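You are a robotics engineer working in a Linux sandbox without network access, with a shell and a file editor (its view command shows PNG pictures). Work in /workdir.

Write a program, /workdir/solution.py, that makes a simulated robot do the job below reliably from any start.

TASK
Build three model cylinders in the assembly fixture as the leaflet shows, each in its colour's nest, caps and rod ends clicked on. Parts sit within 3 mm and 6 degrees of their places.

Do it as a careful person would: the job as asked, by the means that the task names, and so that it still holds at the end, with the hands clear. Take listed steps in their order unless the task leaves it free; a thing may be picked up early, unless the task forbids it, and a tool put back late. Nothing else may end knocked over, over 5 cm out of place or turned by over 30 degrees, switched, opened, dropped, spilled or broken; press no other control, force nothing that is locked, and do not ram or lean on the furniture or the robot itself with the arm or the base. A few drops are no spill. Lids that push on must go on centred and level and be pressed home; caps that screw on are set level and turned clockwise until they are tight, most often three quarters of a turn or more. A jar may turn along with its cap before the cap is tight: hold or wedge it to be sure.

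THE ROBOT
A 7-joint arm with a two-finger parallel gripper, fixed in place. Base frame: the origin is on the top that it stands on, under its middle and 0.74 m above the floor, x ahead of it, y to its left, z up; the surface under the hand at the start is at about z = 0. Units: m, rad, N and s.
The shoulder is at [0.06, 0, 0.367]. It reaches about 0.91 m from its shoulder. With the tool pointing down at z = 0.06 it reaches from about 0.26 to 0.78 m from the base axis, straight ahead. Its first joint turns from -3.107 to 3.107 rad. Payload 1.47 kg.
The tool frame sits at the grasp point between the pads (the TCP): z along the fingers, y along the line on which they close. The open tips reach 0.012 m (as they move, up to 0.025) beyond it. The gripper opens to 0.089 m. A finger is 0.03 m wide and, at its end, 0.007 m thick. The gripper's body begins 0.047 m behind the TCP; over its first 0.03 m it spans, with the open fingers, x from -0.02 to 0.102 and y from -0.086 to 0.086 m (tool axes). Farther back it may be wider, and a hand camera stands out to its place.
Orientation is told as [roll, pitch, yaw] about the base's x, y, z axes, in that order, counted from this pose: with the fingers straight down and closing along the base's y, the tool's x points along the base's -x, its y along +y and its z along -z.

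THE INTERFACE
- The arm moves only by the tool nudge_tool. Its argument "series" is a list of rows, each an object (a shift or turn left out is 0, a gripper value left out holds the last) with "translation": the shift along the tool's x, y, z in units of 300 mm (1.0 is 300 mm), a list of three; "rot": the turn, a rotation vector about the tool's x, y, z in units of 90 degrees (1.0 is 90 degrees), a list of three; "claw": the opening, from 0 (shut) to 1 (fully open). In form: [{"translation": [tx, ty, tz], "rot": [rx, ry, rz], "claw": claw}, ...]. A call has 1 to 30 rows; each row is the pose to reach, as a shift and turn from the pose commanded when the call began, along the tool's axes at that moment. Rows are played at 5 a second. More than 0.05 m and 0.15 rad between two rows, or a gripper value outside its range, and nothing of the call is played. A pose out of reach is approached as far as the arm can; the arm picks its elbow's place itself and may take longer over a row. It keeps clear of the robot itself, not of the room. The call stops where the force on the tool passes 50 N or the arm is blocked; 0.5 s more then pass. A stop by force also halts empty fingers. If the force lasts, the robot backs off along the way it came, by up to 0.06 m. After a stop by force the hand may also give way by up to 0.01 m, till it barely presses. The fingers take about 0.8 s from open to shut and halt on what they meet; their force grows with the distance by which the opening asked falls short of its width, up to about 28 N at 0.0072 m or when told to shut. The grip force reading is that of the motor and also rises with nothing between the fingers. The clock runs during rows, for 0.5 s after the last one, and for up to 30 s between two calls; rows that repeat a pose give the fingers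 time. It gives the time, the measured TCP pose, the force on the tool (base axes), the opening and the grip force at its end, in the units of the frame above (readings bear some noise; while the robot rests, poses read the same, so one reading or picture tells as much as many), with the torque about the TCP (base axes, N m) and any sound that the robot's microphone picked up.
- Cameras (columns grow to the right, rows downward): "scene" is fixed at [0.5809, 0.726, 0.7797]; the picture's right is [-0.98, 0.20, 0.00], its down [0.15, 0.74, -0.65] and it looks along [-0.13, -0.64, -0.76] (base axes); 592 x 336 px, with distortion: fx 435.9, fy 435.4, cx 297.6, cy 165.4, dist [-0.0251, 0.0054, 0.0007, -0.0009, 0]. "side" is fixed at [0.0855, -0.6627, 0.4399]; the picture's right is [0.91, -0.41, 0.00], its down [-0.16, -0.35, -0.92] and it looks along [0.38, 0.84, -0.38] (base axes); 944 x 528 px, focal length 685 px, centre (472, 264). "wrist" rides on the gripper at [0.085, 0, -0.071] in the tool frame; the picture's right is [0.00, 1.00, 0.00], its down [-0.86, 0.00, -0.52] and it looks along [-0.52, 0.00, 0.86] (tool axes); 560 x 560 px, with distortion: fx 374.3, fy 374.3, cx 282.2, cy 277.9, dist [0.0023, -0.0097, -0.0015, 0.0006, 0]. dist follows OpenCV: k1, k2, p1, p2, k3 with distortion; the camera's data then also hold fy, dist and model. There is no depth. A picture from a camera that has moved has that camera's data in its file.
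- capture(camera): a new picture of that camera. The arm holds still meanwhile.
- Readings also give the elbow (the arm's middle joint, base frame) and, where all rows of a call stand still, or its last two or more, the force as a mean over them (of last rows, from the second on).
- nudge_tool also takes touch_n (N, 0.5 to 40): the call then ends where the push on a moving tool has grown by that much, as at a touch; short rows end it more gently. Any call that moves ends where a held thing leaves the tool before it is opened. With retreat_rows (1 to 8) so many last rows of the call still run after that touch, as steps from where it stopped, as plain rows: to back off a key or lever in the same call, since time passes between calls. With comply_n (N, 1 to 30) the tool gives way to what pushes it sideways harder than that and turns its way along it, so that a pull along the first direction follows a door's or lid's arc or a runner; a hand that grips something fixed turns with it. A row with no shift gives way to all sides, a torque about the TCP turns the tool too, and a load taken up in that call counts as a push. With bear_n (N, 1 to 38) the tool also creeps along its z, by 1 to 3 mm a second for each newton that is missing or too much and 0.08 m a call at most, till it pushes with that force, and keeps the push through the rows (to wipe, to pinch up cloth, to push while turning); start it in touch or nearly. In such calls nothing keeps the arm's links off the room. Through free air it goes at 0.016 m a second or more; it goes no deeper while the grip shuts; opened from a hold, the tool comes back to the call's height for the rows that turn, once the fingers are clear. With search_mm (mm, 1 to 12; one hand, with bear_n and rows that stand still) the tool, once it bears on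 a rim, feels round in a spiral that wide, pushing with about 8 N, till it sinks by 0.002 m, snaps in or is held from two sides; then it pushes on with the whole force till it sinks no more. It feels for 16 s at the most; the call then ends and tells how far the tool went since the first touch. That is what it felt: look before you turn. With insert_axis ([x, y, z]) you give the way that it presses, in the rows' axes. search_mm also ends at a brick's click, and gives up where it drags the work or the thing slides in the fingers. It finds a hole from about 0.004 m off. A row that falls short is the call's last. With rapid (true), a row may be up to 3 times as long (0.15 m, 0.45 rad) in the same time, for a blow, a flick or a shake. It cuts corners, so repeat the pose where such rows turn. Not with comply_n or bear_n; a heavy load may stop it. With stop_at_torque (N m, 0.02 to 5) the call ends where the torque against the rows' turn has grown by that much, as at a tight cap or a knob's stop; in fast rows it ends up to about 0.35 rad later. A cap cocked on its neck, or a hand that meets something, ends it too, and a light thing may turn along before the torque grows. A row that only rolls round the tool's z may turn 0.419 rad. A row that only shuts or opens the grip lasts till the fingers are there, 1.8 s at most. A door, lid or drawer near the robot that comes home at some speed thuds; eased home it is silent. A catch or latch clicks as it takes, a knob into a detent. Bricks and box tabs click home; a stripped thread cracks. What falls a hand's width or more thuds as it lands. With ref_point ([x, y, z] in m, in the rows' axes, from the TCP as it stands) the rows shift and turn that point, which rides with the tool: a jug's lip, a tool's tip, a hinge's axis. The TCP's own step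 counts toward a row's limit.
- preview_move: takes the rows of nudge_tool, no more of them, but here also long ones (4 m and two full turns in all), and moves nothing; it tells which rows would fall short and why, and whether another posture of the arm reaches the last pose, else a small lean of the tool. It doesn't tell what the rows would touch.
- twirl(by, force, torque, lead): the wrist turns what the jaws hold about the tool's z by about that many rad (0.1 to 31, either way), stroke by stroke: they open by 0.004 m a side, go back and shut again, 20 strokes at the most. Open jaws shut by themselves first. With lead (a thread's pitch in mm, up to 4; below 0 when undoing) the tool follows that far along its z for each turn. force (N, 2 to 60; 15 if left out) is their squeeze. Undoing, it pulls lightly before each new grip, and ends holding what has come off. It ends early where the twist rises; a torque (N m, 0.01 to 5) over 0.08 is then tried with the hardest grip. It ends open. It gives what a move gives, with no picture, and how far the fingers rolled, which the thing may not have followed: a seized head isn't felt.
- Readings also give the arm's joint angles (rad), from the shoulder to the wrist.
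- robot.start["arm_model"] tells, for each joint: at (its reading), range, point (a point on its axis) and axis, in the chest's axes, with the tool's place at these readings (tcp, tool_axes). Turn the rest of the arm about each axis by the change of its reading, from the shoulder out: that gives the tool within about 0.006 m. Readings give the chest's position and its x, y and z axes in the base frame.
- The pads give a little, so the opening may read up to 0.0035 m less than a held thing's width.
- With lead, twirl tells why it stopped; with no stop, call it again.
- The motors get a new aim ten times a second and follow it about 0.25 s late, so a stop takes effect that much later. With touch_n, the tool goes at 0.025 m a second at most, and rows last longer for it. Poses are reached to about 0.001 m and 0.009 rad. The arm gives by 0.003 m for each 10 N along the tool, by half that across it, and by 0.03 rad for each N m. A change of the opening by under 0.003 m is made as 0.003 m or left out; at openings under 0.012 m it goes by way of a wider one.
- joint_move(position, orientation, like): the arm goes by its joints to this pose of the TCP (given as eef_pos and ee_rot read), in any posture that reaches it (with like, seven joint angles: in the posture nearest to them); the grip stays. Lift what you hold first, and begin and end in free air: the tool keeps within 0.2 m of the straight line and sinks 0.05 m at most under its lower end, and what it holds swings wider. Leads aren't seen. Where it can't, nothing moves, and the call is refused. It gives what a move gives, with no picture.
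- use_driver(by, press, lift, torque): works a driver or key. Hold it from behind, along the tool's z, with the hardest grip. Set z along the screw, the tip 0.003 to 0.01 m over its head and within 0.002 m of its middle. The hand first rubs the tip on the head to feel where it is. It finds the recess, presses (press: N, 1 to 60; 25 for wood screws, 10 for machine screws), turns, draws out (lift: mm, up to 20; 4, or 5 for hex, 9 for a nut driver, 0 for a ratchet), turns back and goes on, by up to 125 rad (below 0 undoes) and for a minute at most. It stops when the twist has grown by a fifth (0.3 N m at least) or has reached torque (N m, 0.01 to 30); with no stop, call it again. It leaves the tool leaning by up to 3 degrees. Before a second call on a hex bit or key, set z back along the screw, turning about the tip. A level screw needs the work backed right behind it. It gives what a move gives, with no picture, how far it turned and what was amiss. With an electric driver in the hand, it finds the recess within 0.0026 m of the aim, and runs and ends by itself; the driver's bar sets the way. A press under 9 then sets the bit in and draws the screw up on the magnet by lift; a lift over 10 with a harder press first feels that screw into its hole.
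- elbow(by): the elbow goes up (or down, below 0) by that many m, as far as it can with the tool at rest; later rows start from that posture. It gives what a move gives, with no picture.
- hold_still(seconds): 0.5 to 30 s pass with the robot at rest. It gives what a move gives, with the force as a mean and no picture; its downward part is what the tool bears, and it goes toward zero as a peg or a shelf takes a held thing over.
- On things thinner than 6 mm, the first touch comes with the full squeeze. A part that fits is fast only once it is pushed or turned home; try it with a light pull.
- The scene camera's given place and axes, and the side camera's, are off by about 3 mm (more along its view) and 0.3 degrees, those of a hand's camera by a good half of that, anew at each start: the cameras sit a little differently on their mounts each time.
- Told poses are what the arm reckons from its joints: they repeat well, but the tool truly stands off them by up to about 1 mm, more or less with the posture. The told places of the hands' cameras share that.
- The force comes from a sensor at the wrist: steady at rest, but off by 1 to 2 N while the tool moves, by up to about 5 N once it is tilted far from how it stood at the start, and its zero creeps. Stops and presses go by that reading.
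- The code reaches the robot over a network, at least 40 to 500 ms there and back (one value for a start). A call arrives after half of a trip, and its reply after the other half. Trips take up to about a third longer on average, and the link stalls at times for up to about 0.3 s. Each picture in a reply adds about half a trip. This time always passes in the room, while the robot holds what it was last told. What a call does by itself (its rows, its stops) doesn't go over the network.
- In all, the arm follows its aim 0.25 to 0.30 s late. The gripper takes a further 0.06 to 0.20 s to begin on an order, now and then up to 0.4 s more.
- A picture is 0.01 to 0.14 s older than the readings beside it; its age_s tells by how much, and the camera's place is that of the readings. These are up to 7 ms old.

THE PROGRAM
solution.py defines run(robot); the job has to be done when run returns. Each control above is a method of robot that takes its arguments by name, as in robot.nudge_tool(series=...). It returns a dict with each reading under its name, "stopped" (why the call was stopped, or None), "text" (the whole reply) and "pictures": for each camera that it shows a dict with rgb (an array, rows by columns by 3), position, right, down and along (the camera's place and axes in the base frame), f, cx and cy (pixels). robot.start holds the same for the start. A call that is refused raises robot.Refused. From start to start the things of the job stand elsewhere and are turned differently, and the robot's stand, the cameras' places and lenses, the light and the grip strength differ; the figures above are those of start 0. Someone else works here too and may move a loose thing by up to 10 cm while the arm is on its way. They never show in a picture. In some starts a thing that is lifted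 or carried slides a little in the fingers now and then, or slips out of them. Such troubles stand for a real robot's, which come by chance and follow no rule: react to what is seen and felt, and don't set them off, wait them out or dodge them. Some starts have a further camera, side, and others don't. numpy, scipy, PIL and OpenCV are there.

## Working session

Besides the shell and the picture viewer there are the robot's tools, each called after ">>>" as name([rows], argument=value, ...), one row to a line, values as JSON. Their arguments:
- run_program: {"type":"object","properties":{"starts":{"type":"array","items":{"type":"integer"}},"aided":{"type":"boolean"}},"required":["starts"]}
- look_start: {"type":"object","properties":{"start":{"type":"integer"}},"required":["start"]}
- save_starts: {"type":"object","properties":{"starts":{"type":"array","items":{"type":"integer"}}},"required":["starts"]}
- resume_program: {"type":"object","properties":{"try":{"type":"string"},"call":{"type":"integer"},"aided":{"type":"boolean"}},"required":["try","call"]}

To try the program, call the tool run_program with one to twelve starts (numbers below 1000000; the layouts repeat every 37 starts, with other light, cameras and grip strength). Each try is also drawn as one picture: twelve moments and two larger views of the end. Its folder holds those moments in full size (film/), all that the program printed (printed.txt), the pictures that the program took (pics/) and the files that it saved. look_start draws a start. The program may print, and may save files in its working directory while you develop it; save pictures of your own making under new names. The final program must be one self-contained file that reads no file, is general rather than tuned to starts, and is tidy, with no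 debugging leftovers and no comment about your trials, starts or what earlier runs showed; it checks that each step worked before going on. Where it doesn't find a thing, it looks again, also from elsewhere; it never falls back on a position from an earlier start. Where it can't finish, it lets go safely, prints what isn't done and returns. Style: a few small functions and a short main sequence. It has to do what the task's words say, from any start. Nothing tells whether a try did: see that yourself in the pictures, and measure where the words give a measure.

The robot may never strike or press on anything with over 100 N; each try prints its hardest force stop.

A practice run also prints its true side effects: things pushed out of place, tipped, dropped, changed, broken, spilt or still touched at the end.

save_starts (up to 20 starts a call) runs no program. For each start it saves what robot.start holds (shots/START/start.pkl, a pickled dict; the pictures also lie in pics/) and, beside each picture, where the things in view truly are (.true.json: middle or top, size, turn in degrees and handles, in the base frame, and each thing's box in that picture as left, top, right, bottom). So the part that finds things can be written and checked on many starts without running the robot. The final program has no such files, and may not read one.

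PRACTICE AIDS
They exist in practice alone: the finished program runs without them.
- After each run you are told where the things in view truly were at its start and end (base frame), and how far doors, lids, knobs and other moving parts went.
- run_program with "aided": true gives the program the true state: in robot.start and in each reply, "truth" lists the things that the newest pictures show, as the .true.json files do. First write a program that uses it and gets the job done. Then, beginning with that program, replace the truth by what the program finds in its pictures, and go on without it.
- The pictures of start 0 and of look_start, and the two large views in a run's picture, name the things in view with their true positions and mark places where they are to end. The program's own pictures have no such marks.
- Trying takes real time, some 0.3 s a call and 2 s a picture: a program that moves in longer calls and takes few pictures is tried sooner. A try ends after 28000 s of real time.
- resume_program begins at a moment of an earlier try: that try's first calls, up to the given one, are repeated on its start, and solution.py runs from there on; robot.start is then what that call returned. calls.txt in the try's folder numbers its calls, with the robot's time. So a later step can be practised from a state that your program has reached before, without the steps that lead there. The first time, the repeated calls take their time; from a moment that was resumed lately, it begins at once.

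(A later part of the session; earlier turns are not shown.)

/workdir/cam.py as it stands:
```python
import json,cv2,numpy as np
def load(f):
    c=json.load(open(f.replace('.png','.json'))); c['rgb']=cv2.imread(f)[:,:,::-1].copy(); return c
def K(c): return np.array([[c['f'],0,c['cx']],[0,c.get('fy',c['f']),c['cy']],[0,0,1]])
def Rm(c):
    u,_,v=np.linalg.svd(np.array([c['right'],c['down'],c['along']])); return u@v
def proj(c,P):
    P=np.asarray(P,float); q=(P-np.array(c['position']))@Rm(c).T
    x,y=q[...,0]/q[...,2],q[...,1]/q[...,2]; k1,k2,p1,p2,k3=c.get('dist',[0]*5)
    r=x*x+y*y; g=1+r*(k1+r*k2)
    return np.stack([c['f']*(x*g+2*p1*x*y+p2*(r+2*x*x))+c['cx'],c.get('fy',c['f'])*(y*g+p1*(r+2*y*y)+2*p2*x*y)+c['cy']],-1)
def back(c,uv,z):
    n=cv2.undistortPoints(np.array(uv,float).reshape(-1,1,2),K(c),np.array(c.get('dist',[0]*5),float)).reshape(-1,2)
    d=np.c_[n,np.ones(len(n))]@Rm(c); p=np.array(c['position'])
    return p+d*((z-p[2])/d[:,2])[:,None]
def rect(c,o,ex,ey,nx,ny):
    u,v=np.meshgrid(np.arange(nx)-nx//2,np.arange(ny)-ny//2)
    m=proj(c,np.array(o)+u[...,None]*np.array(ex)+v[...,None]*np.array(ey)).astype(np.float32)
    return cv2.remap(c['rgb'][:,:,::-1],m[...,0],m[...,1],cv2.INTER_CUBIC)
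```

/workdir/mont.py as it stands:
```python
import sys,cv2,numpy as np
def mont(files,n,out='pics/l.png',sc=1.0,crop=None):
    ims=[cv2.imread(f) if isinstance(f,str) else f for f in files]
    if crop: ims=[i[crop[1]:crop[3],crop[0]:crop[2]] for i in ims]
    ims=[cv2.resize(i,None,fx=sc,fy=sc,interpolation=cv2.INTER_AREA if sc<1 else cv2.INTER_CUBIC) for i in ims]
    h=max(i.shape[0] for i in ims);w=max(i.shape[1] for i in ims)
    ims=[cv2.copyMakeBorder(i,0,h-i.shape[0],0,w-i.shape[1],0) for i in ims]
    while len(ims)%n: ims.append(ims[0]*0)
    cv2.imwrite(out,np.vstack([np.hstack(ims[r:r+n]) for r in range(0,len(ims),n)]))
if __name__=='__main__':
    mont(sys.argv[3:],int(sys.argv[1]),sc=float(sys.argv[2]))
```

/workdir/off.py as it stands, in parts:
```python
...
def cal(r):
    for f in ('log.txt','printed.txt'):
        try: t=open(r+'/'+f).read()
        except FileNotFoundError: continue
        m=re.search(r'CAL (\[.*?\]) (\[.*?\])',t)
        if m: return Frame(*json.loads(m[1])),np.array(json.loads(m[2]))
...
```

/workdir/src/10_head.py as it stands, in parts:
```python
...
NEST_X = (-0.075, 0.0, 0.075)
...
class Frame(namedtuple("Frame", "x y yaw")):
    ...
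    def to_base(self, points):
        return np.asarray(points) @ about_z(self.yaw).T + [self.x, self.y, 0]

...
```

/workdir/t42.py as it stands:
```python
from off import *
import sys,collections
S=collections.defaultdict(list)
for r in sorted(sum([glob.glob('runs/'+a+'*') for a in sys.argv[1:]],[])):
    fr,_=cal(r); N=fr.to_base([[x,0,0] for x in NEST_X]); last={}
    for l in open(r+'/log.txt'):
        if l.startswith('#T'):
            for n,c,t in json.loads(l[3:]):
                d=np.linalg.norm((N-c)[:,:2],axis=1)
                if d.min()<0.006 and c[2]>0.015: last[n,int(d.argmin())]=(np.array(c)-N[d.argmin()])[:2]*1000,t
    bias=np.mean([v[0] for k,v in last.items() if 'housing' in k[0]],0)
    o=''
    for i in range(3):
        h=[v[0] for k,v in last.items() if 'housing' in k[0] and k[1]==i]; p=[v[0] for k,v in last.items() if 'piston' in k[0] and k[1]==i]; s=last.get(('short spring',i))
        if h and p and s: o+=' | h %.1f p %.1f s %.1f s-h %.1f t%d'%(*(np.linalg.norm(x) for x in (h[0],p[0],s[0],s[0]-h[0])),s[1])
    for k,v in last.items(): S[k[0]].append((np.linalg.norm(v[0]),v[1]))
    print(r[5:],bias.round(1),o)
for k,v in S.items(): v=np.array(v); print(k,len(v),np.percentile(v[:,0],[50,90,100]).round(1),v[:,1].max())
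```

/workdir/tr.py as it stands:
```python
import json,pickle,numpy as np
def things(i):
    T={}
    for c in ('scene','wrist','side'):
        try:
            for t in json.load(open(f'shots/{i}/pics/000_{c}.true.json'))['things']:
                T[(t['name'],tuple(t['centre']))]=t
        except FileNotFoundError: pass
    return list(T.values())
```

```bash
cd /workdir && OMP_NUM_THREADS=1 python3 t42.py 037 | tail -30
```

```text
037_start74 [-0.4  0.1]  | h 0.7 p 0.7 s 2.1 s-h 2.0 t0 | h 0.3 p 0.7 s 0.3 s-h 0.0 t0 | h 0.7 p 0.3 s 0.7 s-h 0.0 t0
037_start76 [-0.6 -0.8]  | h 1.0 p 0.6 s 1.6 s-h 1.4 t0 | h 1.0 p 1.8 s 1.6 s-h 1.4 t0 | h 1.0 p 1.0 s 1.8 s-h 1.0 t0
037_start78 [-0.4 -1.2]  | h 1.3 p 1.3 s 2.5 s-h 2.0 t0 | h 1.6 p 2.4 s 1.6 s-h 0.0 t0 | h 1.0 p 1.0 s 2.2 s-h 2.0 t0
037_start81 [-1.3 -0.6]  | h 2.3 p 0.9 s 1.9 s-h 1.0 t0 | h 1.0 p 1.0 s 2.4 s-h 2.0 t0 | h 1.0 p 1.5 s 2.0 s-h 1.0 t0
037_start82 [-0. -1.]  | h 1.4 p 1.4 s 1.4 s-h 0.0 t0 | h 1.0 p 1.0 s 2.0 s-h 1.0 t0 | h 1.5 p 1.5 s 2.2 s-h 2.2 t0
037_start84 [ 0.7 -0.2]  | h 0.4 p 0.4 s 1.4 s-h 1.4 t0 | h 0.4 p 0.7 s 1.4 s-h 1.4 t0 | h 1.4 p 1.4 s 2.3 s-h 1.0 t0
037_start85 [0.7 0.1]  | h 0.2 p 1.3 s 2.0 s-h 2.2 t0 | h 1.0 p 1.3 s 1.0 s-h 0.0 t0 | h 1.0 p 1.0 s 1.0 s-h 1.4 t0
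037_start86 [ 0.1 -0.1]  | h 0.2 p 0.2 s 1.1 s-h 1.0 t0 | h 0.1 p 0.1 s 1.1 s-h 1.0 t0 | h 0.1 p 0.1 s 1.5 s-h 1.4 t0
037_start87 [-0.6 -0.4]  | h 1.3 p 1.3 s 0.5 s-h 1.0 t0 | h 0.5 p 0.5 s 0.9 s-h 1.0 t0 | h 0.4 p 0.4 s 1.5 s-h 1.4 t0
037_start89 [-1.   0.2]  | h 1.1 p 1.1 s 0.3 s-h 1.0 t0 | h 1.1 p 1.1 s 0.8 s-h 1.4 t0 | h 1.0 p 1.6 s 1.0 s-h 0.0 t0
037_start91 [-2.  -0.6]  | h 3.0 p 3.0 s 4.4 s-h 1.4 t0 | h 1.7 p 0.7 s 3.0 s-h 1.4 t0 | h 1.7 p 1.7 s 1.7 s-h 0.0 t0
037_start92 [-0.1  0.5]  | h 0.9 p 0.9 s 0.9 s-h 1.0 t0 | h 0.6 p 0.6 s 0.6 s-h 0.0 t0 | h 0.6 p 0.6 s 0.9 s-h 1.0 t0
red housing 12 [1.1 2.2 3. ] 0.0
black housing 12 [1.  1.5 1.7] 0.0
silver housing 12 [1.  1.4 1.7] 0.0
large piston 24 [1.  1.6 3. ] 0.0
small piston 12 [0.9 1.7 2.4] 0.0
short spring 36 [1.5 2.4 4.4] 0.0
blue cap 36 [1.  1.6 3. ] 0.0
rod end 36 [1.  1.7 2.4] 0.0
```

```bash
cd /workdir && cat t42.py; ls runs/037_start91; tail -40 runs/037_start91/printed.txt; python3 ev.py 037_start91 | head -80
```

```text
from off import *
import sys,collections
S=collections.defaultdict(list)
for r in sorted(sum([glob.glob('runs/'+a+'*') for a in sys.argv[1:]],[])):
    fr,_=cal(r); N=fr.to_base([[x,0,0] for x in NEST_X]); last={}
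    for l in open(r+'/log.txt'):
        if l.startswith('#T'):
            for n,c,t in json.loads(l[3:]):
                d=np.linalg.norm((N-c)[:,:2],axis=1)
                if d.min()<0.006 and c[2]>0.015: last[n,int(d.argmin())]=(np.array(c)-N[d.argmin()])[:2]*1000,t
    bias=np.mean([v[0] for k,v in last.items() if 'housing' in k[0]],0)
    o=''
    for i in range(3):
        h=[v[0] for k,v in last.items() if 'housing' in k[0] and k[1]==i]; p=[v[0] for k,v in last.items() if 'piston' in k[0] and k[1]==i]; s=last.get(('short spring',i))
        if h and p and s: o+=' | h %.1f p %.1f s %.1f s-h %.1f t%d'%(*(np.linalg.norm(x) for x in (h[0],p[0],s[0],s[0]-h[0])),s[1])
    for k,v in last.items(): S[k[0]].append((np.linalg.norm(v[0]),v[1]))
    print(r[5:],bias.round(1),o)
for k,v in S.items(): v=np.array(v); print(k,len(v),np.percentile(v[:,0],[50,90,100]).round(1),v[:,1].max())
calls.txt
film
film.png
log.txt
pics
printed.txt
solution.py
All three cylinders are built.
   65 rest tilt 0.45
   81 found [([0.6482,0.2886,0.0125],0,0.47)] true [([0.647,0.288,0.013],0)] next []
   128 seated True 0.4118
   130 seated True 0.3934
   166 seated True 0.5278
```

```bash
cd /workdir && grep '^#T' runs/037_start91/log.txt | head -1 | cut -c1-1500; echo; grep '^#T' runs/037_start91/log.txt | tail -1 | cut -c1-1500; grep -v '^#T' runs/037_start91/log.txt | head -50 | cut -c1-220
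```

```text
#T [["red housing", [0.616, 0.304, 0.013], 0], ["large piston", [0.502, 0.384, 0.024], 0], ["short spring", [0.4, 0.281, 0.006], 0], ["black housing", [0.811, 0.22, 0.013], 0], ["small piston", [0.519, 0.321, 0.024], 0], ["short spring", [0.369, 0.218, 0.006], 0], ["silver housing", [0.661, 0.217, 0.013], 0], ["large piston", [0.431, 0.331, 0.024], 0], ["short spring", [0.528, 0.179, 0.006], 0], ["blue cap", [0.435, 0.036, 0.006], 0], ["rod end", [0.321, -0.051, 0.009], 0], ["blue cap", [0.215, 0.148, 0.006], 0], ["rod end", [0.301, 0.204, 0.009], 0], ["blue cap", [0.29, 0.321, 0.006], 0], ["rod end", [0.396, -0.016, 0.009], 0], ["leaflet", [0.599, -0.066, 0.133], 0]]

#T [["red housing", [0.457, 0.213, 0.022], 0], ["large piston", [0.352, 0.108, 0.037], 0], ["short spring", [0.352, 0.108, 0.025], 0], ["black housing", [0.405, 0.161, 0.022], 0], ["small piston", [0.406, 0.161, 0.037], 0], ["short spring", [0.404, 0.16, 0.025], 0], ["silver housing", [0.352, 0.108, 0.022], 0], ["large piston", [0.457, 0.213, 0.037], 0], ["short spring", [0.456, 0.212, 0.025], 0], ["blue cap", [0.352, 0.108, 0.037], 0], ["rod end", [0.458, 0.213, 0.062], 0], ["blue cap", [0.457, 0.213, 0.037], 0], ["rod end", [0.352, 0.109, 0.062], 0], ["blue cap", [0.405, 0.161, 0.037], 0], ["rod end", [0.406, 0.161, 0.061], 0], ["leaflet", [0.599, -0.067, 0.133], 0]]
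1 t3.5 joint by_joints<find_fixture<get_bearings {'position': [0.47, 0.0, 0.37], 'orientation': [0.0, 0.0, -3.1415926535897927], 'like': [0.0, -0.2, 0.0, 2.1, 0.0, 1.2, -0.0]} p[0.4702, -0.0004, 0.3697] r[-0.003, 0.003, 
2 t4.7 nudge move<find_fixture<get_bearings  p[0.4695, 0.0006, 0.37] r[0.0, 0.195, 3.14] F[0.1, 0.2, -0.1] w0.0888 g0.1 q[0.035, -0.377, -0.03, 2.346, -0.014, 0.976, 0.014] e[0.0009, -0.0041, 0.6589] 
3 capture #1 look<find_fixture<get_bearings {'camera': 'wrist'} taken
4 t9.0 nudge move<look_from<measure_fixture  p[0.3861, 0.1811, 0.1995] r[0.002, 0.005, 2.171] F[-0.1, 0.1, 0.1] w0.0888 g0.0 q[0.07, -0.115, 0.442, 2.564, 0.072, 0.684, 1.426] e[0.0722, 0.023, 0.664] 
5 capture #2 look<look_from<measure_fixture {'camera': 'wrist'} taken
6 t11.4 nudge move<look_from<measure_fixture  p[0.3872, 0.1804, 0.2001] r[0.005, -0.002, 2.875] F[0.0, 0.0, 0.2] w0.0888 g0.0 q[0.122, -0.11, 0.386, 2.56, 0.061, 0.688, 0.726] e[0.0729, 0.022, 0.6641] 
7 t13.4 nudge move<look_from<measure_fixture  p[0.3872, 0.1804, 0.1998] r[0.0, 0.0, -2.71] F[0.2, 0.2, 0.3] w0.0888 g0.1 q[0.173, -0.11, 0.333, 2.564, 0.058, 0.682, 0.028] e[0.0741, 0.0202, 0.664] 
8 capture #3 look<look_from<measure_fixture {'camera': 'wrist'} taken
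9 t15.8 nudge move<look_from<measure_fixture  p[0.387, 0.1806, 0.1997] r[0.0, 0.0, -2.011] F[0.0, 0.1, 0.2] w0.0888 g0.2 q[0.223, -0.108, 0.284, 2.564, 0.047, 0.682, -0.661] e[0.0751, 0.018, 0.664] 
10 t17.8 nudge move<look_from<measure_fixture  p[0.3879, 0.181, 0.2002] r[0.002, -0.002, -1.312] F[0.1, -0.1, 0.0] w0.0888 g0.1 q[0.271, -0.106, 0.237, 2.562, 0.035, 0.682, -1.349] e[0.076, 0.0171, 0.6641] 
11 capture #4 look<look_from<measure_fixture {'camera': 'wrist'} taken
12 t20.2 nudge move<look_from<measure_fixture  p[0.3875, 0.1807, 0.1102] r[0.0, 0.0, -2.014] F[0.2, 0.1, 0.3] w0.0888 g0.0 q[0.284, 0.171, 0.204, 2.599, -0.093, 0.379, -0.555] e[0.1531, 0.0381, 0.6469] 
13 capture #5 look<look_from<measure_fixture {'camera': 'wrist'} taken
14 t22.6 nudge move<look_from<measure_fixture  p[0.3314, 0.124, 0.1199] r[-0.002, 0.004, -2.711] F[0.0, 0.1, -0.1] w0.0888 g0.1 q[0.265, -0.066, 0.173, 2.864, 0.04, 0.339, -0.033] e[0.0889, 0.0171, 0.6631] 
15 capture #6 look<look_from<measure_fixture {'camera': 'wrist'} taken
16 t24.6 nudge move<look_from<measure_fixture  p[0.443, 0.238, 0.12] r[0.0, -0.002, -2.711] F[0.0, 0.1, 0.4] w0.0888 g0.0 q[0.356, 0.325, 0.19, 2.316, -0.122, 0.513, 0.213] e[0.1901, 0.0591, 0.628] 
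17 capture #7 look<look_from<measure_fixture {'camera': 'wrist'} taken
18 t26.9 nudge move<look_from<measure_fixture  p[0.3871, 0.181, 0.1103] r[-0.002, 0.0, 2.871] F[0.4, 0.1, 0.3] w0.0888 g0.1 q[0.421, 0.166, 0.079, 2.602, -0.033, 0.374, 0.801] e[0.1498, 0.0451, 0.647] 
19 capture #8 look<look_from<measure_fixture {'camera': 'wrist'} taken
## CAL [0.40668724433590453, 0.16128918063233977, 3.928350616014893] [0.001218, 0.001026, -0.000442, -0.000198, 0.004565, 0.000426] 0.9293000102043152
20 t29.6 nudge move<look_from<survey  p[0.3775, 0.2245, 0.2567] r[0.003, 0.051, -3.049] F[0.3, 0.0, 0.2] w0.0888 g0.2 q[0.489, -0.204, 0.138, 2.484, -0.002, 0.819, 0.532] e[0.0491, 0.002, 0.6641] 
21 t31.6 nudge move<look_from<survey  p[0.3599, 0.3117, 0.2564] r[0.0, 0.153, -2.337] F[-0.2, 0.3, 0.1] w0.0888 g0.0 q[0.627, -0.127, 0.178, 2.442, 0.035, 0.67, -0.024] e[0.0662, 0.0161, 0.6638] 
22 capture #9 look<look_from<survey {'camera': 'wrist'} taken
23 t33.8 nudge move<look_from<survey  p[0.4614, 0.4114, 0.2386] r[0.0, 0.459, -2.344] F[0.0, 0.3, 0.1] w0.0888 g0.1 q[0.637, 0.236, 0.154, 2.215, -0.117, 0.236, 0.087] e[0.1511, 0.0771, 0.6399] 
24 capture #10 look<look_from<survey {'camera': 'wrist'} taken
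25 t36.3 nudge move<look_from<survey  p[0.6058, 0.2543, 0.2355] r[-0.003, 0.527, -2.705] F[-0.2, -0.1, 0.1] w0.0888 g0.1 q[0.393, 0.307, 0.042, 2.164, -0.03, 0.143, 0.019] e[0.1871, 0.055, 0.631] 
26 capture #11 look<look_from<survey {'camera': 'wrist'} taken
27 t38.5 nudge move<look_from<survey  p[0.5134, 0.1373, 0.2506] r[0.002, 0.241, -2.848] F[0.2, 0.2, 0.1] w0.0888 g0.0 q[0.307, -0.026, -0.012, 2.388, -0.003, 0.539, 0.005] e[0.1031, 0.0131, 0.6609] 
28 capture #12 look<look_from<survey {'camera': 'wrist'} taken
29 t40.9 nudge move<look_from<survey  p[0.4174, -0.0016, 0.2677] r[-0.002, 0.004, 3.134] F[0.0, -0.2, 0.1] w0.0888 g0.0 q[0.14, -0.307, -0.141, 2.532, -0.052, 0.911, 0.044] e[0.022, -0.013, 0.662] 
30 capture #13 look<look_from<survey {'camera': 'wrist'} taken
31 t43.5 nudge move<look_from<survey  p[0.2984, -0.1894, 0.2813] r[0.0, -0.147, 2.473] F[0.3, 0.4, 0.2] w0.0888 g0.0 q[-0.236, -0.431, -0.407, 2.538, -0.169, 1.155, 0.154] e[-0.0211, -0.0021, 0.6531] 
32 t44.8 joint by_joints<look_from<survey {'position': [0.29874009026660214, -0.18917078638140666, 0.2817430579857891], 'orientation': [0.0, -0.1458730700891968, 2.472625570616452], 'like': [-0.6700719309574744, -0.431, 
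33 capture #14 look<look_from<survey {'camera': 'wrist'} taken
34 t47.8 nudge move<look_from<survey  p[0.3345, 0.03, 0.2968] r[0.004, -0.22, -2.943] F[0.1, 0.0, 0.5] w0.0888 g0.1 q[-0.201, -0.475, 0.295, 2.532, 0.101, 1.286, -0.19] e[-0.025, 0.033, 0.6509] 
35 t50.6 nudge move<look_from<survey  p[0.1852, 0.2291, 0.2979] r[-0.002, -0.298, -2.072] F[0.1, -0.1, 0.4] w0.0888 g0.1 q[0.283, -0.578, 0.695, 2.501, 0.295, 1.419, -0.323] e[-0.0708, -0.0031, 0.6349] 
36 t52.2 joint by_joints<look_from<survey {'position': [0.1853912428955189, 0.22892624170074763, 0.29753419610297754], 'orientation': [0.0, -0.29920021447435086, -2.072560372163328], 'like': [1.0696926406509744, -0.578, 
37 capture #15 look<look_from<survey {'camera': 'wrist'} taken
38 t54.0 nudge move<look_from<survey  p[0.2667, 0.2212, 0.2827] r[-0.002, -0.152, -2.327] F[-0.1, 0.1, 0.7] w0.0888 g0.1 q[0.899, -0.4, -0.075, 2.538, -0.026, 1.155, 0.028] e[0.022, -0.0539, 0.657] 
39 capture #16 look<look_from<survey {'camera': 'wrist'} taken
## plan red housing [0.6171, 0.3054, 0.0] 0.8939 (array([0.6171, 0.3054, 0.0339]), np.float64(0.02), 0) 0.005
40 t69.5 nudge move<travel<look_closely  p[0.4581, 0.2673, 0.1996] r[0.002, -0.068, -3.026] F[0.2, -0.2, 0.2] w0.0522 g0.1 q[0.74, 0.248, -0.166, 2.112, 0.093, 0.846, 0.4] e[0.156, 0.0761, 0.638] 
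41 t71.5 nudge move<travel<look_closely  p[0.6165, 0.3059, 0.109] r[0.0, 0.002, 2.672] F[0.0, 0.0, 0.4] w0.0522 g0.1 q[0.698, 0.85, -0.258, 1.464, 0.255, 0.86, 0.829] e[0.2631, 0.1532, 0.522] 
42 capture #17 look<look_closely<pick {'camera': 'wrist'} taken
43 t74.0 nudge move<look_closely<pick  p[0.617, 0.3056, 0.1093] r[0.002, -0.002, -2.616] F[0.1, 0.0, 0.2] w0.0522 g0.0 q[0.546, 0.833, -0.056, 1.464, 0.052, 0.846, -0.052] e[0.2771, 0.1281, 0.525] 
44 capture #18 look<look_closely<pick {'camera': 'wrist'} taken
## refit [0.6168, 0.3049, 0.0] 0.8862
## plan red housing [0.6168, 0.3049, 0.0] 0.7593 (array([0.6168, 0.3049, 0.0339]), np.float64(0.02), 0) 0.005
45 t81.3 nudge move<pick<bring {'touch_n': 6} p[0.6169, 0.3054, 0.0345] r[0.002, -0.002, -2.618] F[0.0, -0.1, 0.2] w0.0522 g0.1 q[0.538, 0.986, -0.045, 1.426, 0.054, 0.731, -0.052] e[0.2961, 0.1381, 0.4849] 
46 t83.0 nudge grip<pick<bring  p[0.6166, 0.3048, 0.0341] r[-0.002, 0.004, -2.618] F[0.3, 0.0, 0.2] w0.04 g27.8 q[0.532, 0.983, -0.042, 1.435, 0.058, 0.723, -0.058] e[0.2959, 0.1369, 0.4861] 
```

View /workdir/runs/037_start91/film.png

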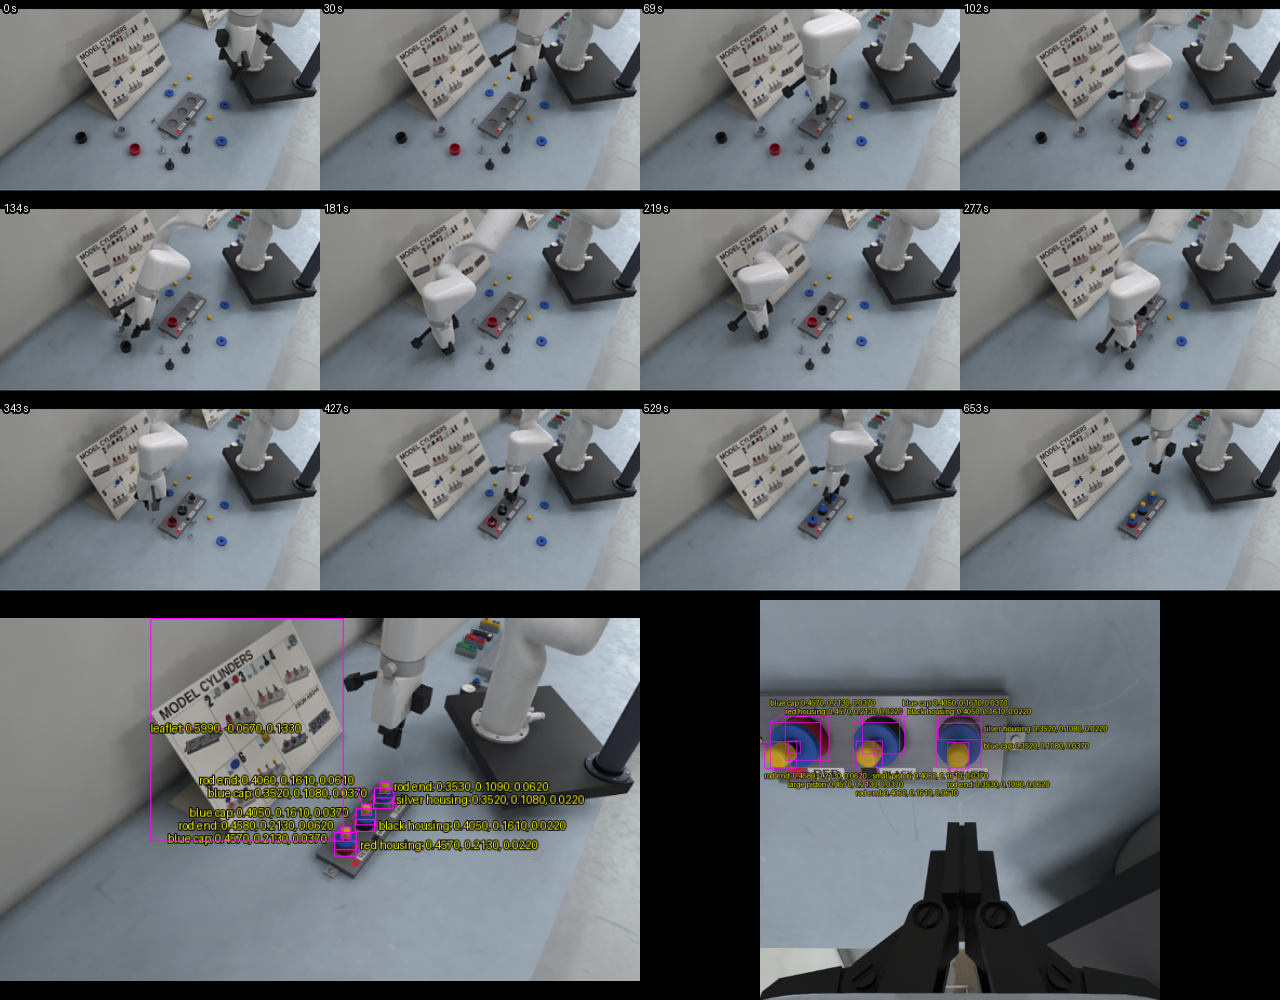

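```bash
cd /workdir && cat > t46.py <<'E'
from off import *
import sys
r=sorted(glob.glob('runs/'+sys.argv[1]+'*'))[0]
fr,_=cal(r); N=fr.to_base([[x,0,0] for x in NEST_X]); print(N.round(4))
prev={}; line=''
for l in open(r+'/log.txt'):
    if l.startswith('#T'):
        for n,c,t in json.loads(l[3:]):
            d=np.linalg.norm((N-c)[:,:2],axis=1)
            if d.min()<0.006 and c[2]>0.015:
                k=(int(d.argmin()),n)
                if prev.get(k)!=c: print(line[:50].ljust(50),k,c,t); prev[k]=c
    elif l[0].isdigit(): line=l.strip()
E
OMP_NUM_THREADS=1 python3 t46.py 037_start91; cat dev.py | head -70
```

```text
[[0.4596 0.2144 0.    ]
 [0.4067 0.1613 0.    ]
 [0.3537 0.1082 0.    ]]
56 t106.8 nudge move<is_seated<build_in  p[0.4599, (0, 'red housing') [0.458, 0.213, 0.022] 0
98 t206.2 nudge move<is_seated<build_in  p[0.4063, (1, 'black housing') [0.405, 0.16, 0.022] 0
113 t235.7 nudge move<is_seated<build_in  p[0.3538 (2, 'silver housing') [0.353, 0.108, 0.022] 0
127 t262.7 nudge move<is_seated<build_in  p[0.4599 (0, 'red housing') [0.459, 0.214, 0.022] 0
127 t262.7 nudge move<is_seated<build_in  p[0.4599 (0, 'large piston') [0.46, 0.214, 0.037] 0
145 t296.1 nudge move<is_seated<build_in  p[0.4071 (1, 'black housing') [0.405, 0.161, 0.022] 0
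145 t296.1 nudge move<is_seated<build_in  p[0.4071 (1, 'small piston') [0.405, 0.161, 0.037] 0
165 t333.7 nudge move<is_seated<build_in  p[0.3537 (2, 'large piston') [0.352, 0.108, 0.037] 0
165 t333.7 nudge move<is_seated<build_in  p[0.3537 (2, 'silver housing') [0.352, 0.108, 0.022] 0
182 t368.5 nudge move<is_seated<build_in  p[0.4599 (0, 'short spring') [0.459, 0.213, 0.025] 0
196 t396.3 nudge move<is_seated<build_in  p[0.4062 (1, 'short spring') [0.405, 0.161, 0.025] 0
212 t430.2 nudge move<is_seated<build_in  p[0.3544 (2, 'short spring') [0.353, 0.108, 0.025] 0
232 t459.2 nudge move<is_seated<build_in  p[0.4597 (0, 'large piston') [0.458, 0.214, 0.037] 0
232 t459.2 nudge move<is_seated<build_in  p[0.4597 (0, 'short spring') [0.458, 0.214, 0.025] 0
232 t459.2 nudge move<is_seated<build_in  p[0.4597 (0, 'blue cap') [0.459, 0.215, 0.038] 0
239 t472.4 nudge move<travel<look_closely  p[0.290 (0, 'red housing') [0.457, 0.213, 0.022] 0
239 t472.4 nudge move<travel<look_closely  p[0.290 (0, 'large piston') [0.457, 0.214, 0.037] 0
239 t472.4 nudge move<travel<look_closely  p[0.290 (0, 'short spring') [0.456, 0.213, 0.025] 0
239 t472.4 nudge move<travel<look_closely  p[0.290 (0, 'blue cap') [0.457, 0.213, 0.037] 0
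252 t498.5 nudge move<is_seated<build_in  p[0.4069 (1, 'black housing') [0.406, 0.161, 0.022] 0
252 t498.5 nudge move<is_seated<build_in  p[0.4069 (1, 'small piston') [0.406, 0.161, 0.037] 0
252 t498.5 nudge move<is_seated<build_in  p[0.4069 (1, 'short spring') [0.406, 0.161, 0.025] 0
252 t498.5 nudge move<is_seated<build_in  p[0.4069 (1, 'blue cap') [0.406, 0.161, 0.038] 0
258 t506.9 nudge move<travel<look_closely  p[0.436 (1, 'black housing') [0.405, 0.16, 0.022] 0
258 t506.9 nudge move<travel<look_closely  p[0.436 (1, 'small piston') [0.404, 0.16, 0.037] 0
258 t506.9 nudge move<travel<look_closely  p[0.436 (1, 'short spring') [0.404, 0.16, 0.025] 0
258 t506.9 nudge move<travel<look_closely  p[0.436 (1, 'blue cap') [0.405, 0.16, 0.037] 0
270 t531.8 nudge move<is_seated<build_in  p[0.3536 (2, 'large piston') [0.353, 0.108, 0.037] 0
270 t531.8 nudge move<is_seated<build_in  p[0.3536 (2, 'short spring') [0.354, 0.108, 0.025] 0
270 t531.8 nudge move<is_seated<build_in  p[0.3536 (2, 'silver housing') [0.353, 0.108, 0.022] 0
270 t531.8 nudge move<is_seated<build_in  p[0.3536 (2, 'blue cap') [0.353, 0.108, 0.038] 0
276 t541.1 nudge move<travel<look_closely  p[0.310 (2, 'large piston') [0.351, 0.107, 0.037] 0
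276 t541.1 nudge move<travel<look_closely  p[0.310 (2, 'short spring') [0.352, 0.107, 0.025] 0
276 t541.1 nudge move<travel<look_closely  p[0.310 (2, 'silver housing') [0.351, 0.107, 0.022] 0
276 t541.1 nudge move<travel<look_closely  p[0.310 (2, 'blue cap') [0.351, 0.107, 0.037] 0
290 t570.3 nudge move<is_seated<build_in  p[0.4598 (0, 'red housing') [0.458, 0.213, 0.022] 0
290 t570.3 nudge move<is_seated<build_in  p[0.4598 (0, 'large piston') [0.459, 0.213, 0.037] 0
290 t570.3 nudge move<is_seated<build_in  p[0.4598 (0, 'short spring') [0.458, 0.212, 0.025] 0
290 t570.3 nudge move<is_seated<build_in  p[0.4598 (0, 'rod end') [0.459, 0.213, 0.062] 0
290 t570.3 nudge move<is_seated<build_in  p[0.4598 (0, 'blue cap') [0.458, 0.213, 0.037] 0
296 t579.6 nudge move<travel<look_closely  p[0.397 (0, 'red housing') [0.457, 0.213, 0.022] 0
296 t579.6 nudge move<travel<look_closely  p[0.397 (0, 'large piston') [0.457, 0.213, 0.037] 0
296 t579.6 nudge move<travel<look_closely  p[0.397 (0, 'short spring') [0.456, 0.212, 0.025] 0
296 t579.6 nudge move<travel<look_closely  p[0.397 (0, 'rod end') [0.458, 0.213, 0.062] 0
296 t579.6 nudge move<travel<look_closely  p[0.397 (0, 'blue cap') [0.457, 0.213, 0.037] 0
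310 t606.0 nudge move<is_seated<build_in  p[0.4062 (1, 'black housing') [0.406, 0.161, 0.022] 0
310 t606.0 nudge move<is_seated<build_in  p[0.4062 (1, 'small piston') [0.406, 0.161, 0.037] 0
310 t606.0 nudge move<is_seated<build_in  p[0.4062 (1, 'short spring') [0.404, 0.161, 0.025] 0
310 t606.0 nudge move<is_seated<build_in  p[0.4062 (1, 'blue cap') [0.406, 0.161, 0.037] 0
310 t606.0 nudge move<is_seated<build_in  p[0.4062 (1, 'rod end') [0.406, 0.161, 0.062] 0
317 t618.3 nudge move<travel<look_closely  p[0.302 (1, 'black housing') [0.405, 0.161, 0.022] 0
317 t618.3 nudge move<travel<look_closely  p[0.302 (1, 'short spring') [0.404, 0.16, 0.025] 0
317 t618.3 nudge move<travel<look_closely  p[0.302 (1, 'blue cap') [0.405, 0.161, 0.037] 0
317 t618.3 nudge move<travel<look_closely  p[0.302 (1, 'rod end') [0.406, 0.161, 0.061] 0
330 t644.0 nudge move<is_seated<build_in  p[0.3536 (2, 'large piston') [0.352, 0.108, 0.037] 0
330 t644.0 nudge move<is_seated<build_in  p[0.3536 (2, 'short spring') [0.352, 0.108, 0.025] 0
330 t644.0 nudge move<is_seated<build_in  p[0.3536 (2, 'silver housing') [0.352, 0.108, 0.022] 0
330 t644.0 nudge move<is_seated<build_in  p[0.3536 (2, 'blue cap') [0.352, 0.108, 0.037] 0
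330 t644.0 nudge move<is_seated<build_in  p[0.3536 (2, 'rod end') [0.352, 0.109, 0.062] 0


import json
_run = run
RNG = np.random.default_rng(1)
def DROP(): return 0
class _Log:
    def __init__(s, robot):
        s._r = robot; s.start = robot.start; s.Refused = robot.Refused; s.f = open('log.txt', 'w'); s.n = 0; s.k = 0; s.width = 0
    def __getattr__(s, name):
        fn = getattr(s._r, name)
        def call(**kw):
            import sys
            if s.n > 1500: raise RuntimeError('too many calls')
            if name == 'nudge_tool' and sys._getframe(2).f_code.co_name == 'glide' and sys._getframe(3).f_code.co_name == 'carry' and sys._getframe(4).f_code.co_name == 'insert' and np.allclose(sys._getframe(1).f_locals['batch'][-1].at, sys._getframe(2).f_locals['path'][-1].at):
                d = DROP()
                if d:
                    rows = kw['series']; T = np.array([x['translation'] for x in rows]) * 0.3
                    far = np.nonzero(np.linalg.norm((T - T[-1])[:, :2], axis=1) > d)[0]; k = min(far[-1] + 1 if len(far) else 0, len(rows) - 1)
                    rows = [dict(x) for x in rows[:k + 2]]; rows[k]['claw'] = min(1, (s.width + 0.008) / 0.0888)
                    fn(series=rows); s.n += 1; s.f.write(f"{s.n} INJECT d={d:.3f}\n## INJECT {d:.3f}\n")
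                    kw = dict(series=[dict(claw=0.0)]); r = dict(fn(**kw)); r['stopped'] = 'injected'
                else: r = fn(**kw)
            else:
                try: r = fn(**kw)
                except s.Refused as e: s.f.write(f"## REFUSED {name} {str(e)[:200]}\n"); raise
            s.n += 1; s.width = r.get('gripper_width', s.width)
            if name == 'capture' and 'truth' in r: s.f.write('#T ' + json.dumps([(t['name'], t['centre'], t['tilt']) for t in r['truth']]) + '\n')
            f = sys._getframe(1); W = []
            while f and len(W) < 5: W.append(f.f_code.co_name); f = f.f_back
            who = '<'.join([w for w in W if w != 'glide'][:3])
            o = {k: v for k, v in kw.items() if k != 'series'}
            if 'eef_pos' in r:
                extra = [l[:110] for l in r['text'].split('\n') if l.split(':')[0] not in ('clock','eef_pos','ee_rot','ft_force','ft_torque','gripper_width','grasp_force','joint angles','elbow',"joints allow a turn about the tool's z of",'chest position','chest axes','mean force','stops so far')]
                s.f.write(f"{s.n} t{r['clock']} {name[:5]} {who} {o or ''} p{r['eef_pos']} r{r['ee_rot']} F{r['ft_force']} w{r['gripper_width']} g{r['grasp_force']} q{r['joint angles']} e{r['elbow']} {extra or ''}\n")
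            else:
                if name == 'capture': s.k += 1
                s.f.write(f"{s.n} {name} #{s.k} {who} {o or ''} {r['text'][:150]}\n")
            s.f.flush(); s.last = r
            return r
        return call
def run(robot):
    global LOG
    LOG = _Log(robot)
    try: _run(LOG)
    except Exception as e:
        import traceback; LOG.f.write('## CRASH ' + traceback.format_exc()); LOG.f.flush(); print('CRASH', repr(e)[:200])
def dbg(*a):
    if 'LOG' in globals(): LOG.f.write('## ' + ' '.join(str(np.round(x, 4).tolist()) if isinstance(x, (np.ndarray, float, np.floating)) else str(x) for x in a) + '\n')
```

```bash
cd /workdir && ls src; wc -l src/*; cat src/90_job.py
```

```text
10_head.py
20_view.py
30_fixture.py
40_parts.py
45_fallen.py
50_bench.py
60_arm.py
70_plan.py
80_look.py
90_job.py
  191 src/10_head.py
   85 src/20_view.py
   56 src/30_fixture.py
  146 src/40_parts.py
  104 src/45_fallen.py
  126 src/50_bench.py
  149 src/60_arm.py
  143 src/70_plan.py
  120 src/80_look.py
  203 src/90_job.py
 1323 total


# ---------------------------------------------------------------- handling parts

def holds(arm, grasp):
    return -0.005 < arm.width - grasp.width < 0.005


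def pick(arm, bench, part):
    """Take a part and lift it a little; the grasp, or None if that failed."""
    grasp = plan_grasp(arm, bench, part)
    part = grasp and look_closely(arm, bench, part, grasp)
    grasp = part and plan_grasp(arm, bench, part)
    if not grasp:
        return None
    pose = grasp.pose
    if abs(wrap(pose.heading - arm.pose.heading)) > 0.3 or abs(pose.tilt - arm.pose.tilt) > 0.1:
        travel(arm, bench, pose.backed(HOVER), grasp.opening)
    if arm.move(pose.backed(0.06), pose, width=grasp.opening, step=0.005, touch_n=6):
        grasp = Grasp.on(part, pose._replace(at=arm.at), grasp.width, grasp.opening)
        arm.grip(0.0)
        if holds(arm, grasp) and arm.rise(pose.at[2] + CARRY) and holds(arm, grasp):
            return grasp
    else:
        bench.missed.append(pose.heading)
    let_go(arm, grasp.opening)
    return None


def let_go(arm, opening):
    arm.grip(max(opening, arm.width + GAP / 2) if arm.reply["grasp_force"] > 10 else opening)
    arm.move(arm.pose.backed(np.clip(0.115 - arm.at[2], 0, 0.06)), step=0.015)
    arm.rise(0.11)


def resting_poses(arm, bench, grasp):
    """Yield poses that stand the held part on free spots, the nearest first; leaning it where room is short."""
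    obstacles, tilt = bench.obstacles(), grasp.upright_tilt
    plan = cKDTree(obstacles[obstacles[:, 2] < 0.11, :2])
    turns = [np.clip(arm.pose.turn, -2, 2), 0] if abs(tilt) < 0.2 else [0, 0.3, -0.3]
    for most_tilt, turn in itertools.product((1.05, 0.9, 0.7, 0.0), turns):
        for spot in sorted(bench.spots(min(tilt, most_tilt)), key=lambda spot: np.linalg.norm(spot - arm.at)):
            pose, _ = grasp.resting(spot, bearing(spot) + turn, most_tilt)
            if plan.query(spot[:2])[0] > 0.04 and clearance(obstacles, pose, [grasp.opening], HOVER) > ENOUGH_ROOM:
                yield pose


def set_down(arm, bench, grasp):
    """Stand the held part where it can be taken straight from above; the place at which it left the hand."""
    for pose in itertools.islice(resting_poses(arm, bench, grasp), 0, 9, 3):
        dbg("rest", pose.at, pose.tilt)
        if carry(arm, bench, grasp, pose, margin=0.02):
            arm.move(pose.raised(pose.at[2] - 0.001), step=0.003, touch_n=4)
            let_go(arm, grasp.opening)
            return pose.at + pose.axes @ grasp.part.middle
        if not holds(arm, grasp):
            return arm.at
    raise Trouble(f"there is no room to set the {grasp.part.name} down")


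def make_room(arm, bench, part):
    """Set loose neighbours aside till the fingers can get at a part."""
    for other in bench.around(part.middle, 0.07):
        if not same(other, part) and not plan_grasp(arm, bench, part):
            grasp = pick(arm, bench, other)
            if grasp:
                search(arm, bench, other.name, set_down(arm, bench, grasp))


# ---------------------------------------------------------------- building

def fitting_heading(bench):
    """The hand's heading at the nests: its fingers close along their row."""
    across = bench.fixture.yaw + np.array([0.5, -0.5]) * np.pi
    return across[np.argmin(abs(wrap(across - bearing(bench.nests[1]))))]


def insert(arm, bench, grasp, goal, stack):
    """Lower the held part into its place and release it there; False if it was lost or didn't go in."""
    entry = max([TOP] + [part.at[2] + part.height for part in stack])
    rest = goal.at[2] + (0.015 if goal.name == "spring" else 0.0)
    pose = Pose(at_height(goal.at, rest), fitting_heading(bench), 0.0)
    pose = pose._replace(at=pose.at - pose.axes @ (grasp.part.at * [1, 0, 1]))
    if not carry(arm, bench, grasp, pose):
        return False
    arm.move(pose.raised(arm.at[2]), pose.raised(pose.at[2] - 0.0005), step=0.003, touch_n=5)
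    dbg("lowered", goal.name, arm.measured[2] - pose.at[2], (arm.measured - pose.at)[:2] * 1000)
    if holds(arm, grasp) and arm.measured[2] > pose.at[2] + 0.003:
        arm.bear(8, search_mm=3)
        dbg("lowered", goal.name, arm.measured[2] - pose.at[2], (arm.measured - pose.at)[:2] * 1000)
    went_in = holds(arm, grasp) and arm.measured[2] - pose.at[2] < min(0.012, 0.6 * (entry - rest))
    if went_in:
        let_go(arm, grasp.width + GAP)
    return went_in


def bring(arm, bench, part, goal, stack):
    """Put a part in if it can be taken upright, else stand it where it can. Whether it went in, and its place."""
    grasp = pick(arm, bench, part)
    if not grasp:
        return False, part.middle
    if part.stands and not grasp.pose.tilt and insert(arm, bench, grasp, goal, stack):
        return True, goal.at
    return False, set_down(arm, bench, grasp) if holds(arm, grasp) else arm.at


def is_at(part, goal):
    """A spring has more play round its rod than the other parts have."""
    return np.linalg.norm(part.at - goal.at) < (0.0042 if goal.name == "spring" else 0.003) and part.axis[2] > 0.95


def is_seated(arm, bench, goal, felt):
    """Whether the nest shows the part in its place; less has to show if it was `felt` going in.
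    A piston counts by its rod, which has to be upright from two sides."""
    rod, fits = "piston" in goal.name, []
    shape = goal._replace(solid=[(goal.solid[1][0], 0.024, goal.height)]) if rod else goal
    enough = (0.42 if rod else 0.56) * (0.83 if felt else 1.0)
    for turn in (0.0, 0.9):
        above = Pose(at_height(goal.at, 0.11), fitting_heading(bench) + turn, 0.0)
        arm.move(arm.pose.raised(0.11), above, width=0.05)
        views = [arm.look()]
        seen, (fit,) = fit_part(views, shape, (4, 3, 2))
        dbg("seated", goal.name, (seen.at - goal.at) * 1000, felt, fit, arm.snapped)
        coloured = KINDS[goal.name].hue in ("grey", body_hue(views, goal))
        fits.append(fit * coloured * is_at(seen, goal))
        if (sum(fits) / 2 if rod else max(fits)) > enough and len(fits) > rod:
            return True
    return False


def click_on(arm, bench, goal):
    """Press a part home with the finger tips, which on a cap stand on both sides of the rod."""
    width = 0.022 * (goal.name == "cap")
    touch = Pose(goal.at + (goal.height + tip_length(width)) * UP, fitting_heading(bench), 0.0)
    for force in (26, 36):
        arm.move(arm.pose.raised(max(arm.at[2], 0.11)), touch.raised(0.11), width=width)
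        arm.move(touch.backed(0.004), step=0.01)
        arm.bear(force, comply_n=2)
        arm.move(arm.pose.backed(0.05), step=0.02)
        if arm.snapped:
            return True
    return False


def build_in(arm, bench, index, name):
    """Get one part into its place, looking for it anew whenever it was moved, dropped or set down."""
    goal = Part.upright(name, at_height(bench.nests[index], KINDS[name].seat))
    bench.missed.clear()
    part = next(iter(bench.named(name)), None) or search(arm, bench, name, goal.at)
    for _ in range(12):
        arm.snapped = False
        felt, place = bring(arm, bench, part, goal, bench.built[index])
        seated = apart(place, goal.at) < 0.03 and is_seated(arm, bench, goal, felt)
        part = goal if seated else search(arm, bench, name, place)
        if not is_at(part, goal):
            make_room(arm, bench, part)
        elif name not in ("cap", "rod end") or click_on(arm, bench, goal):
            bench.forget(part)
            bench.built[index].append(goal)
            return
    raise Trouble(f"the {name} doesn't go in")


def leaflet_steps(colours):
    """(nest, part) in the leaflet's order."""
    stacks = [(f"{colour} housing", "small piston" if colour == "black" else "large piston",
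               "spring", "cap", "rod end") for colour in colours]
    return [(index, stack[step]) for step in range(5) for index, stack in enumerate(stacks)]


def get_bearings(arm):
    """Find the fixture, the leaflet and the parts; the bench and the nests' colours."""
    fixture, colours = measure_fixture(arm, find_fixture(arm))
    bench, views = Bench(fixture), survey(arm, fixture)
    bench.leaflet = fit_leaflet(views, fixture)
    bench.note(views)
    needed = [name for _, name in leaflet_steps(colours)]
    if any(len(bench.named(name)) < needed.count(name) for name in needed):
        bench.note(survey(arm, fixture, 0.29))
    return bench, colours


def stand_clear(arm):
    """Lower what may still be in the fingers till it rests, let it go and raise the hand."""
    if arm.width > 0.003 and arm.reply["grasp_force"] > 10:
        arm.move(arm.pose.raised(0.02), step=0.004, touch_n=4)
        let_go(arm, arm.width + GAP)
    arm.rise(0.2)


def run(robot):
    arm, to_do = Arm(robot), None
    try:
        bench, colours = get_bearings(arm)
        to_do = leaflet_steps(colours)
        while to_do:
            build_in(arm, bench, *to_do[0])
            to_do.pop(0)
        print("All three cylinders are built.")
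    except (Trouble, robot.Refused) as trouble:
        left = ", ".join(f"{name} in the {colours[nest]} nest" for nest, name in to_do) if to_do else "everything"
        print(f"Stopped: {trouble}. Not done: {left}.")
    stand_clear(arm)
```

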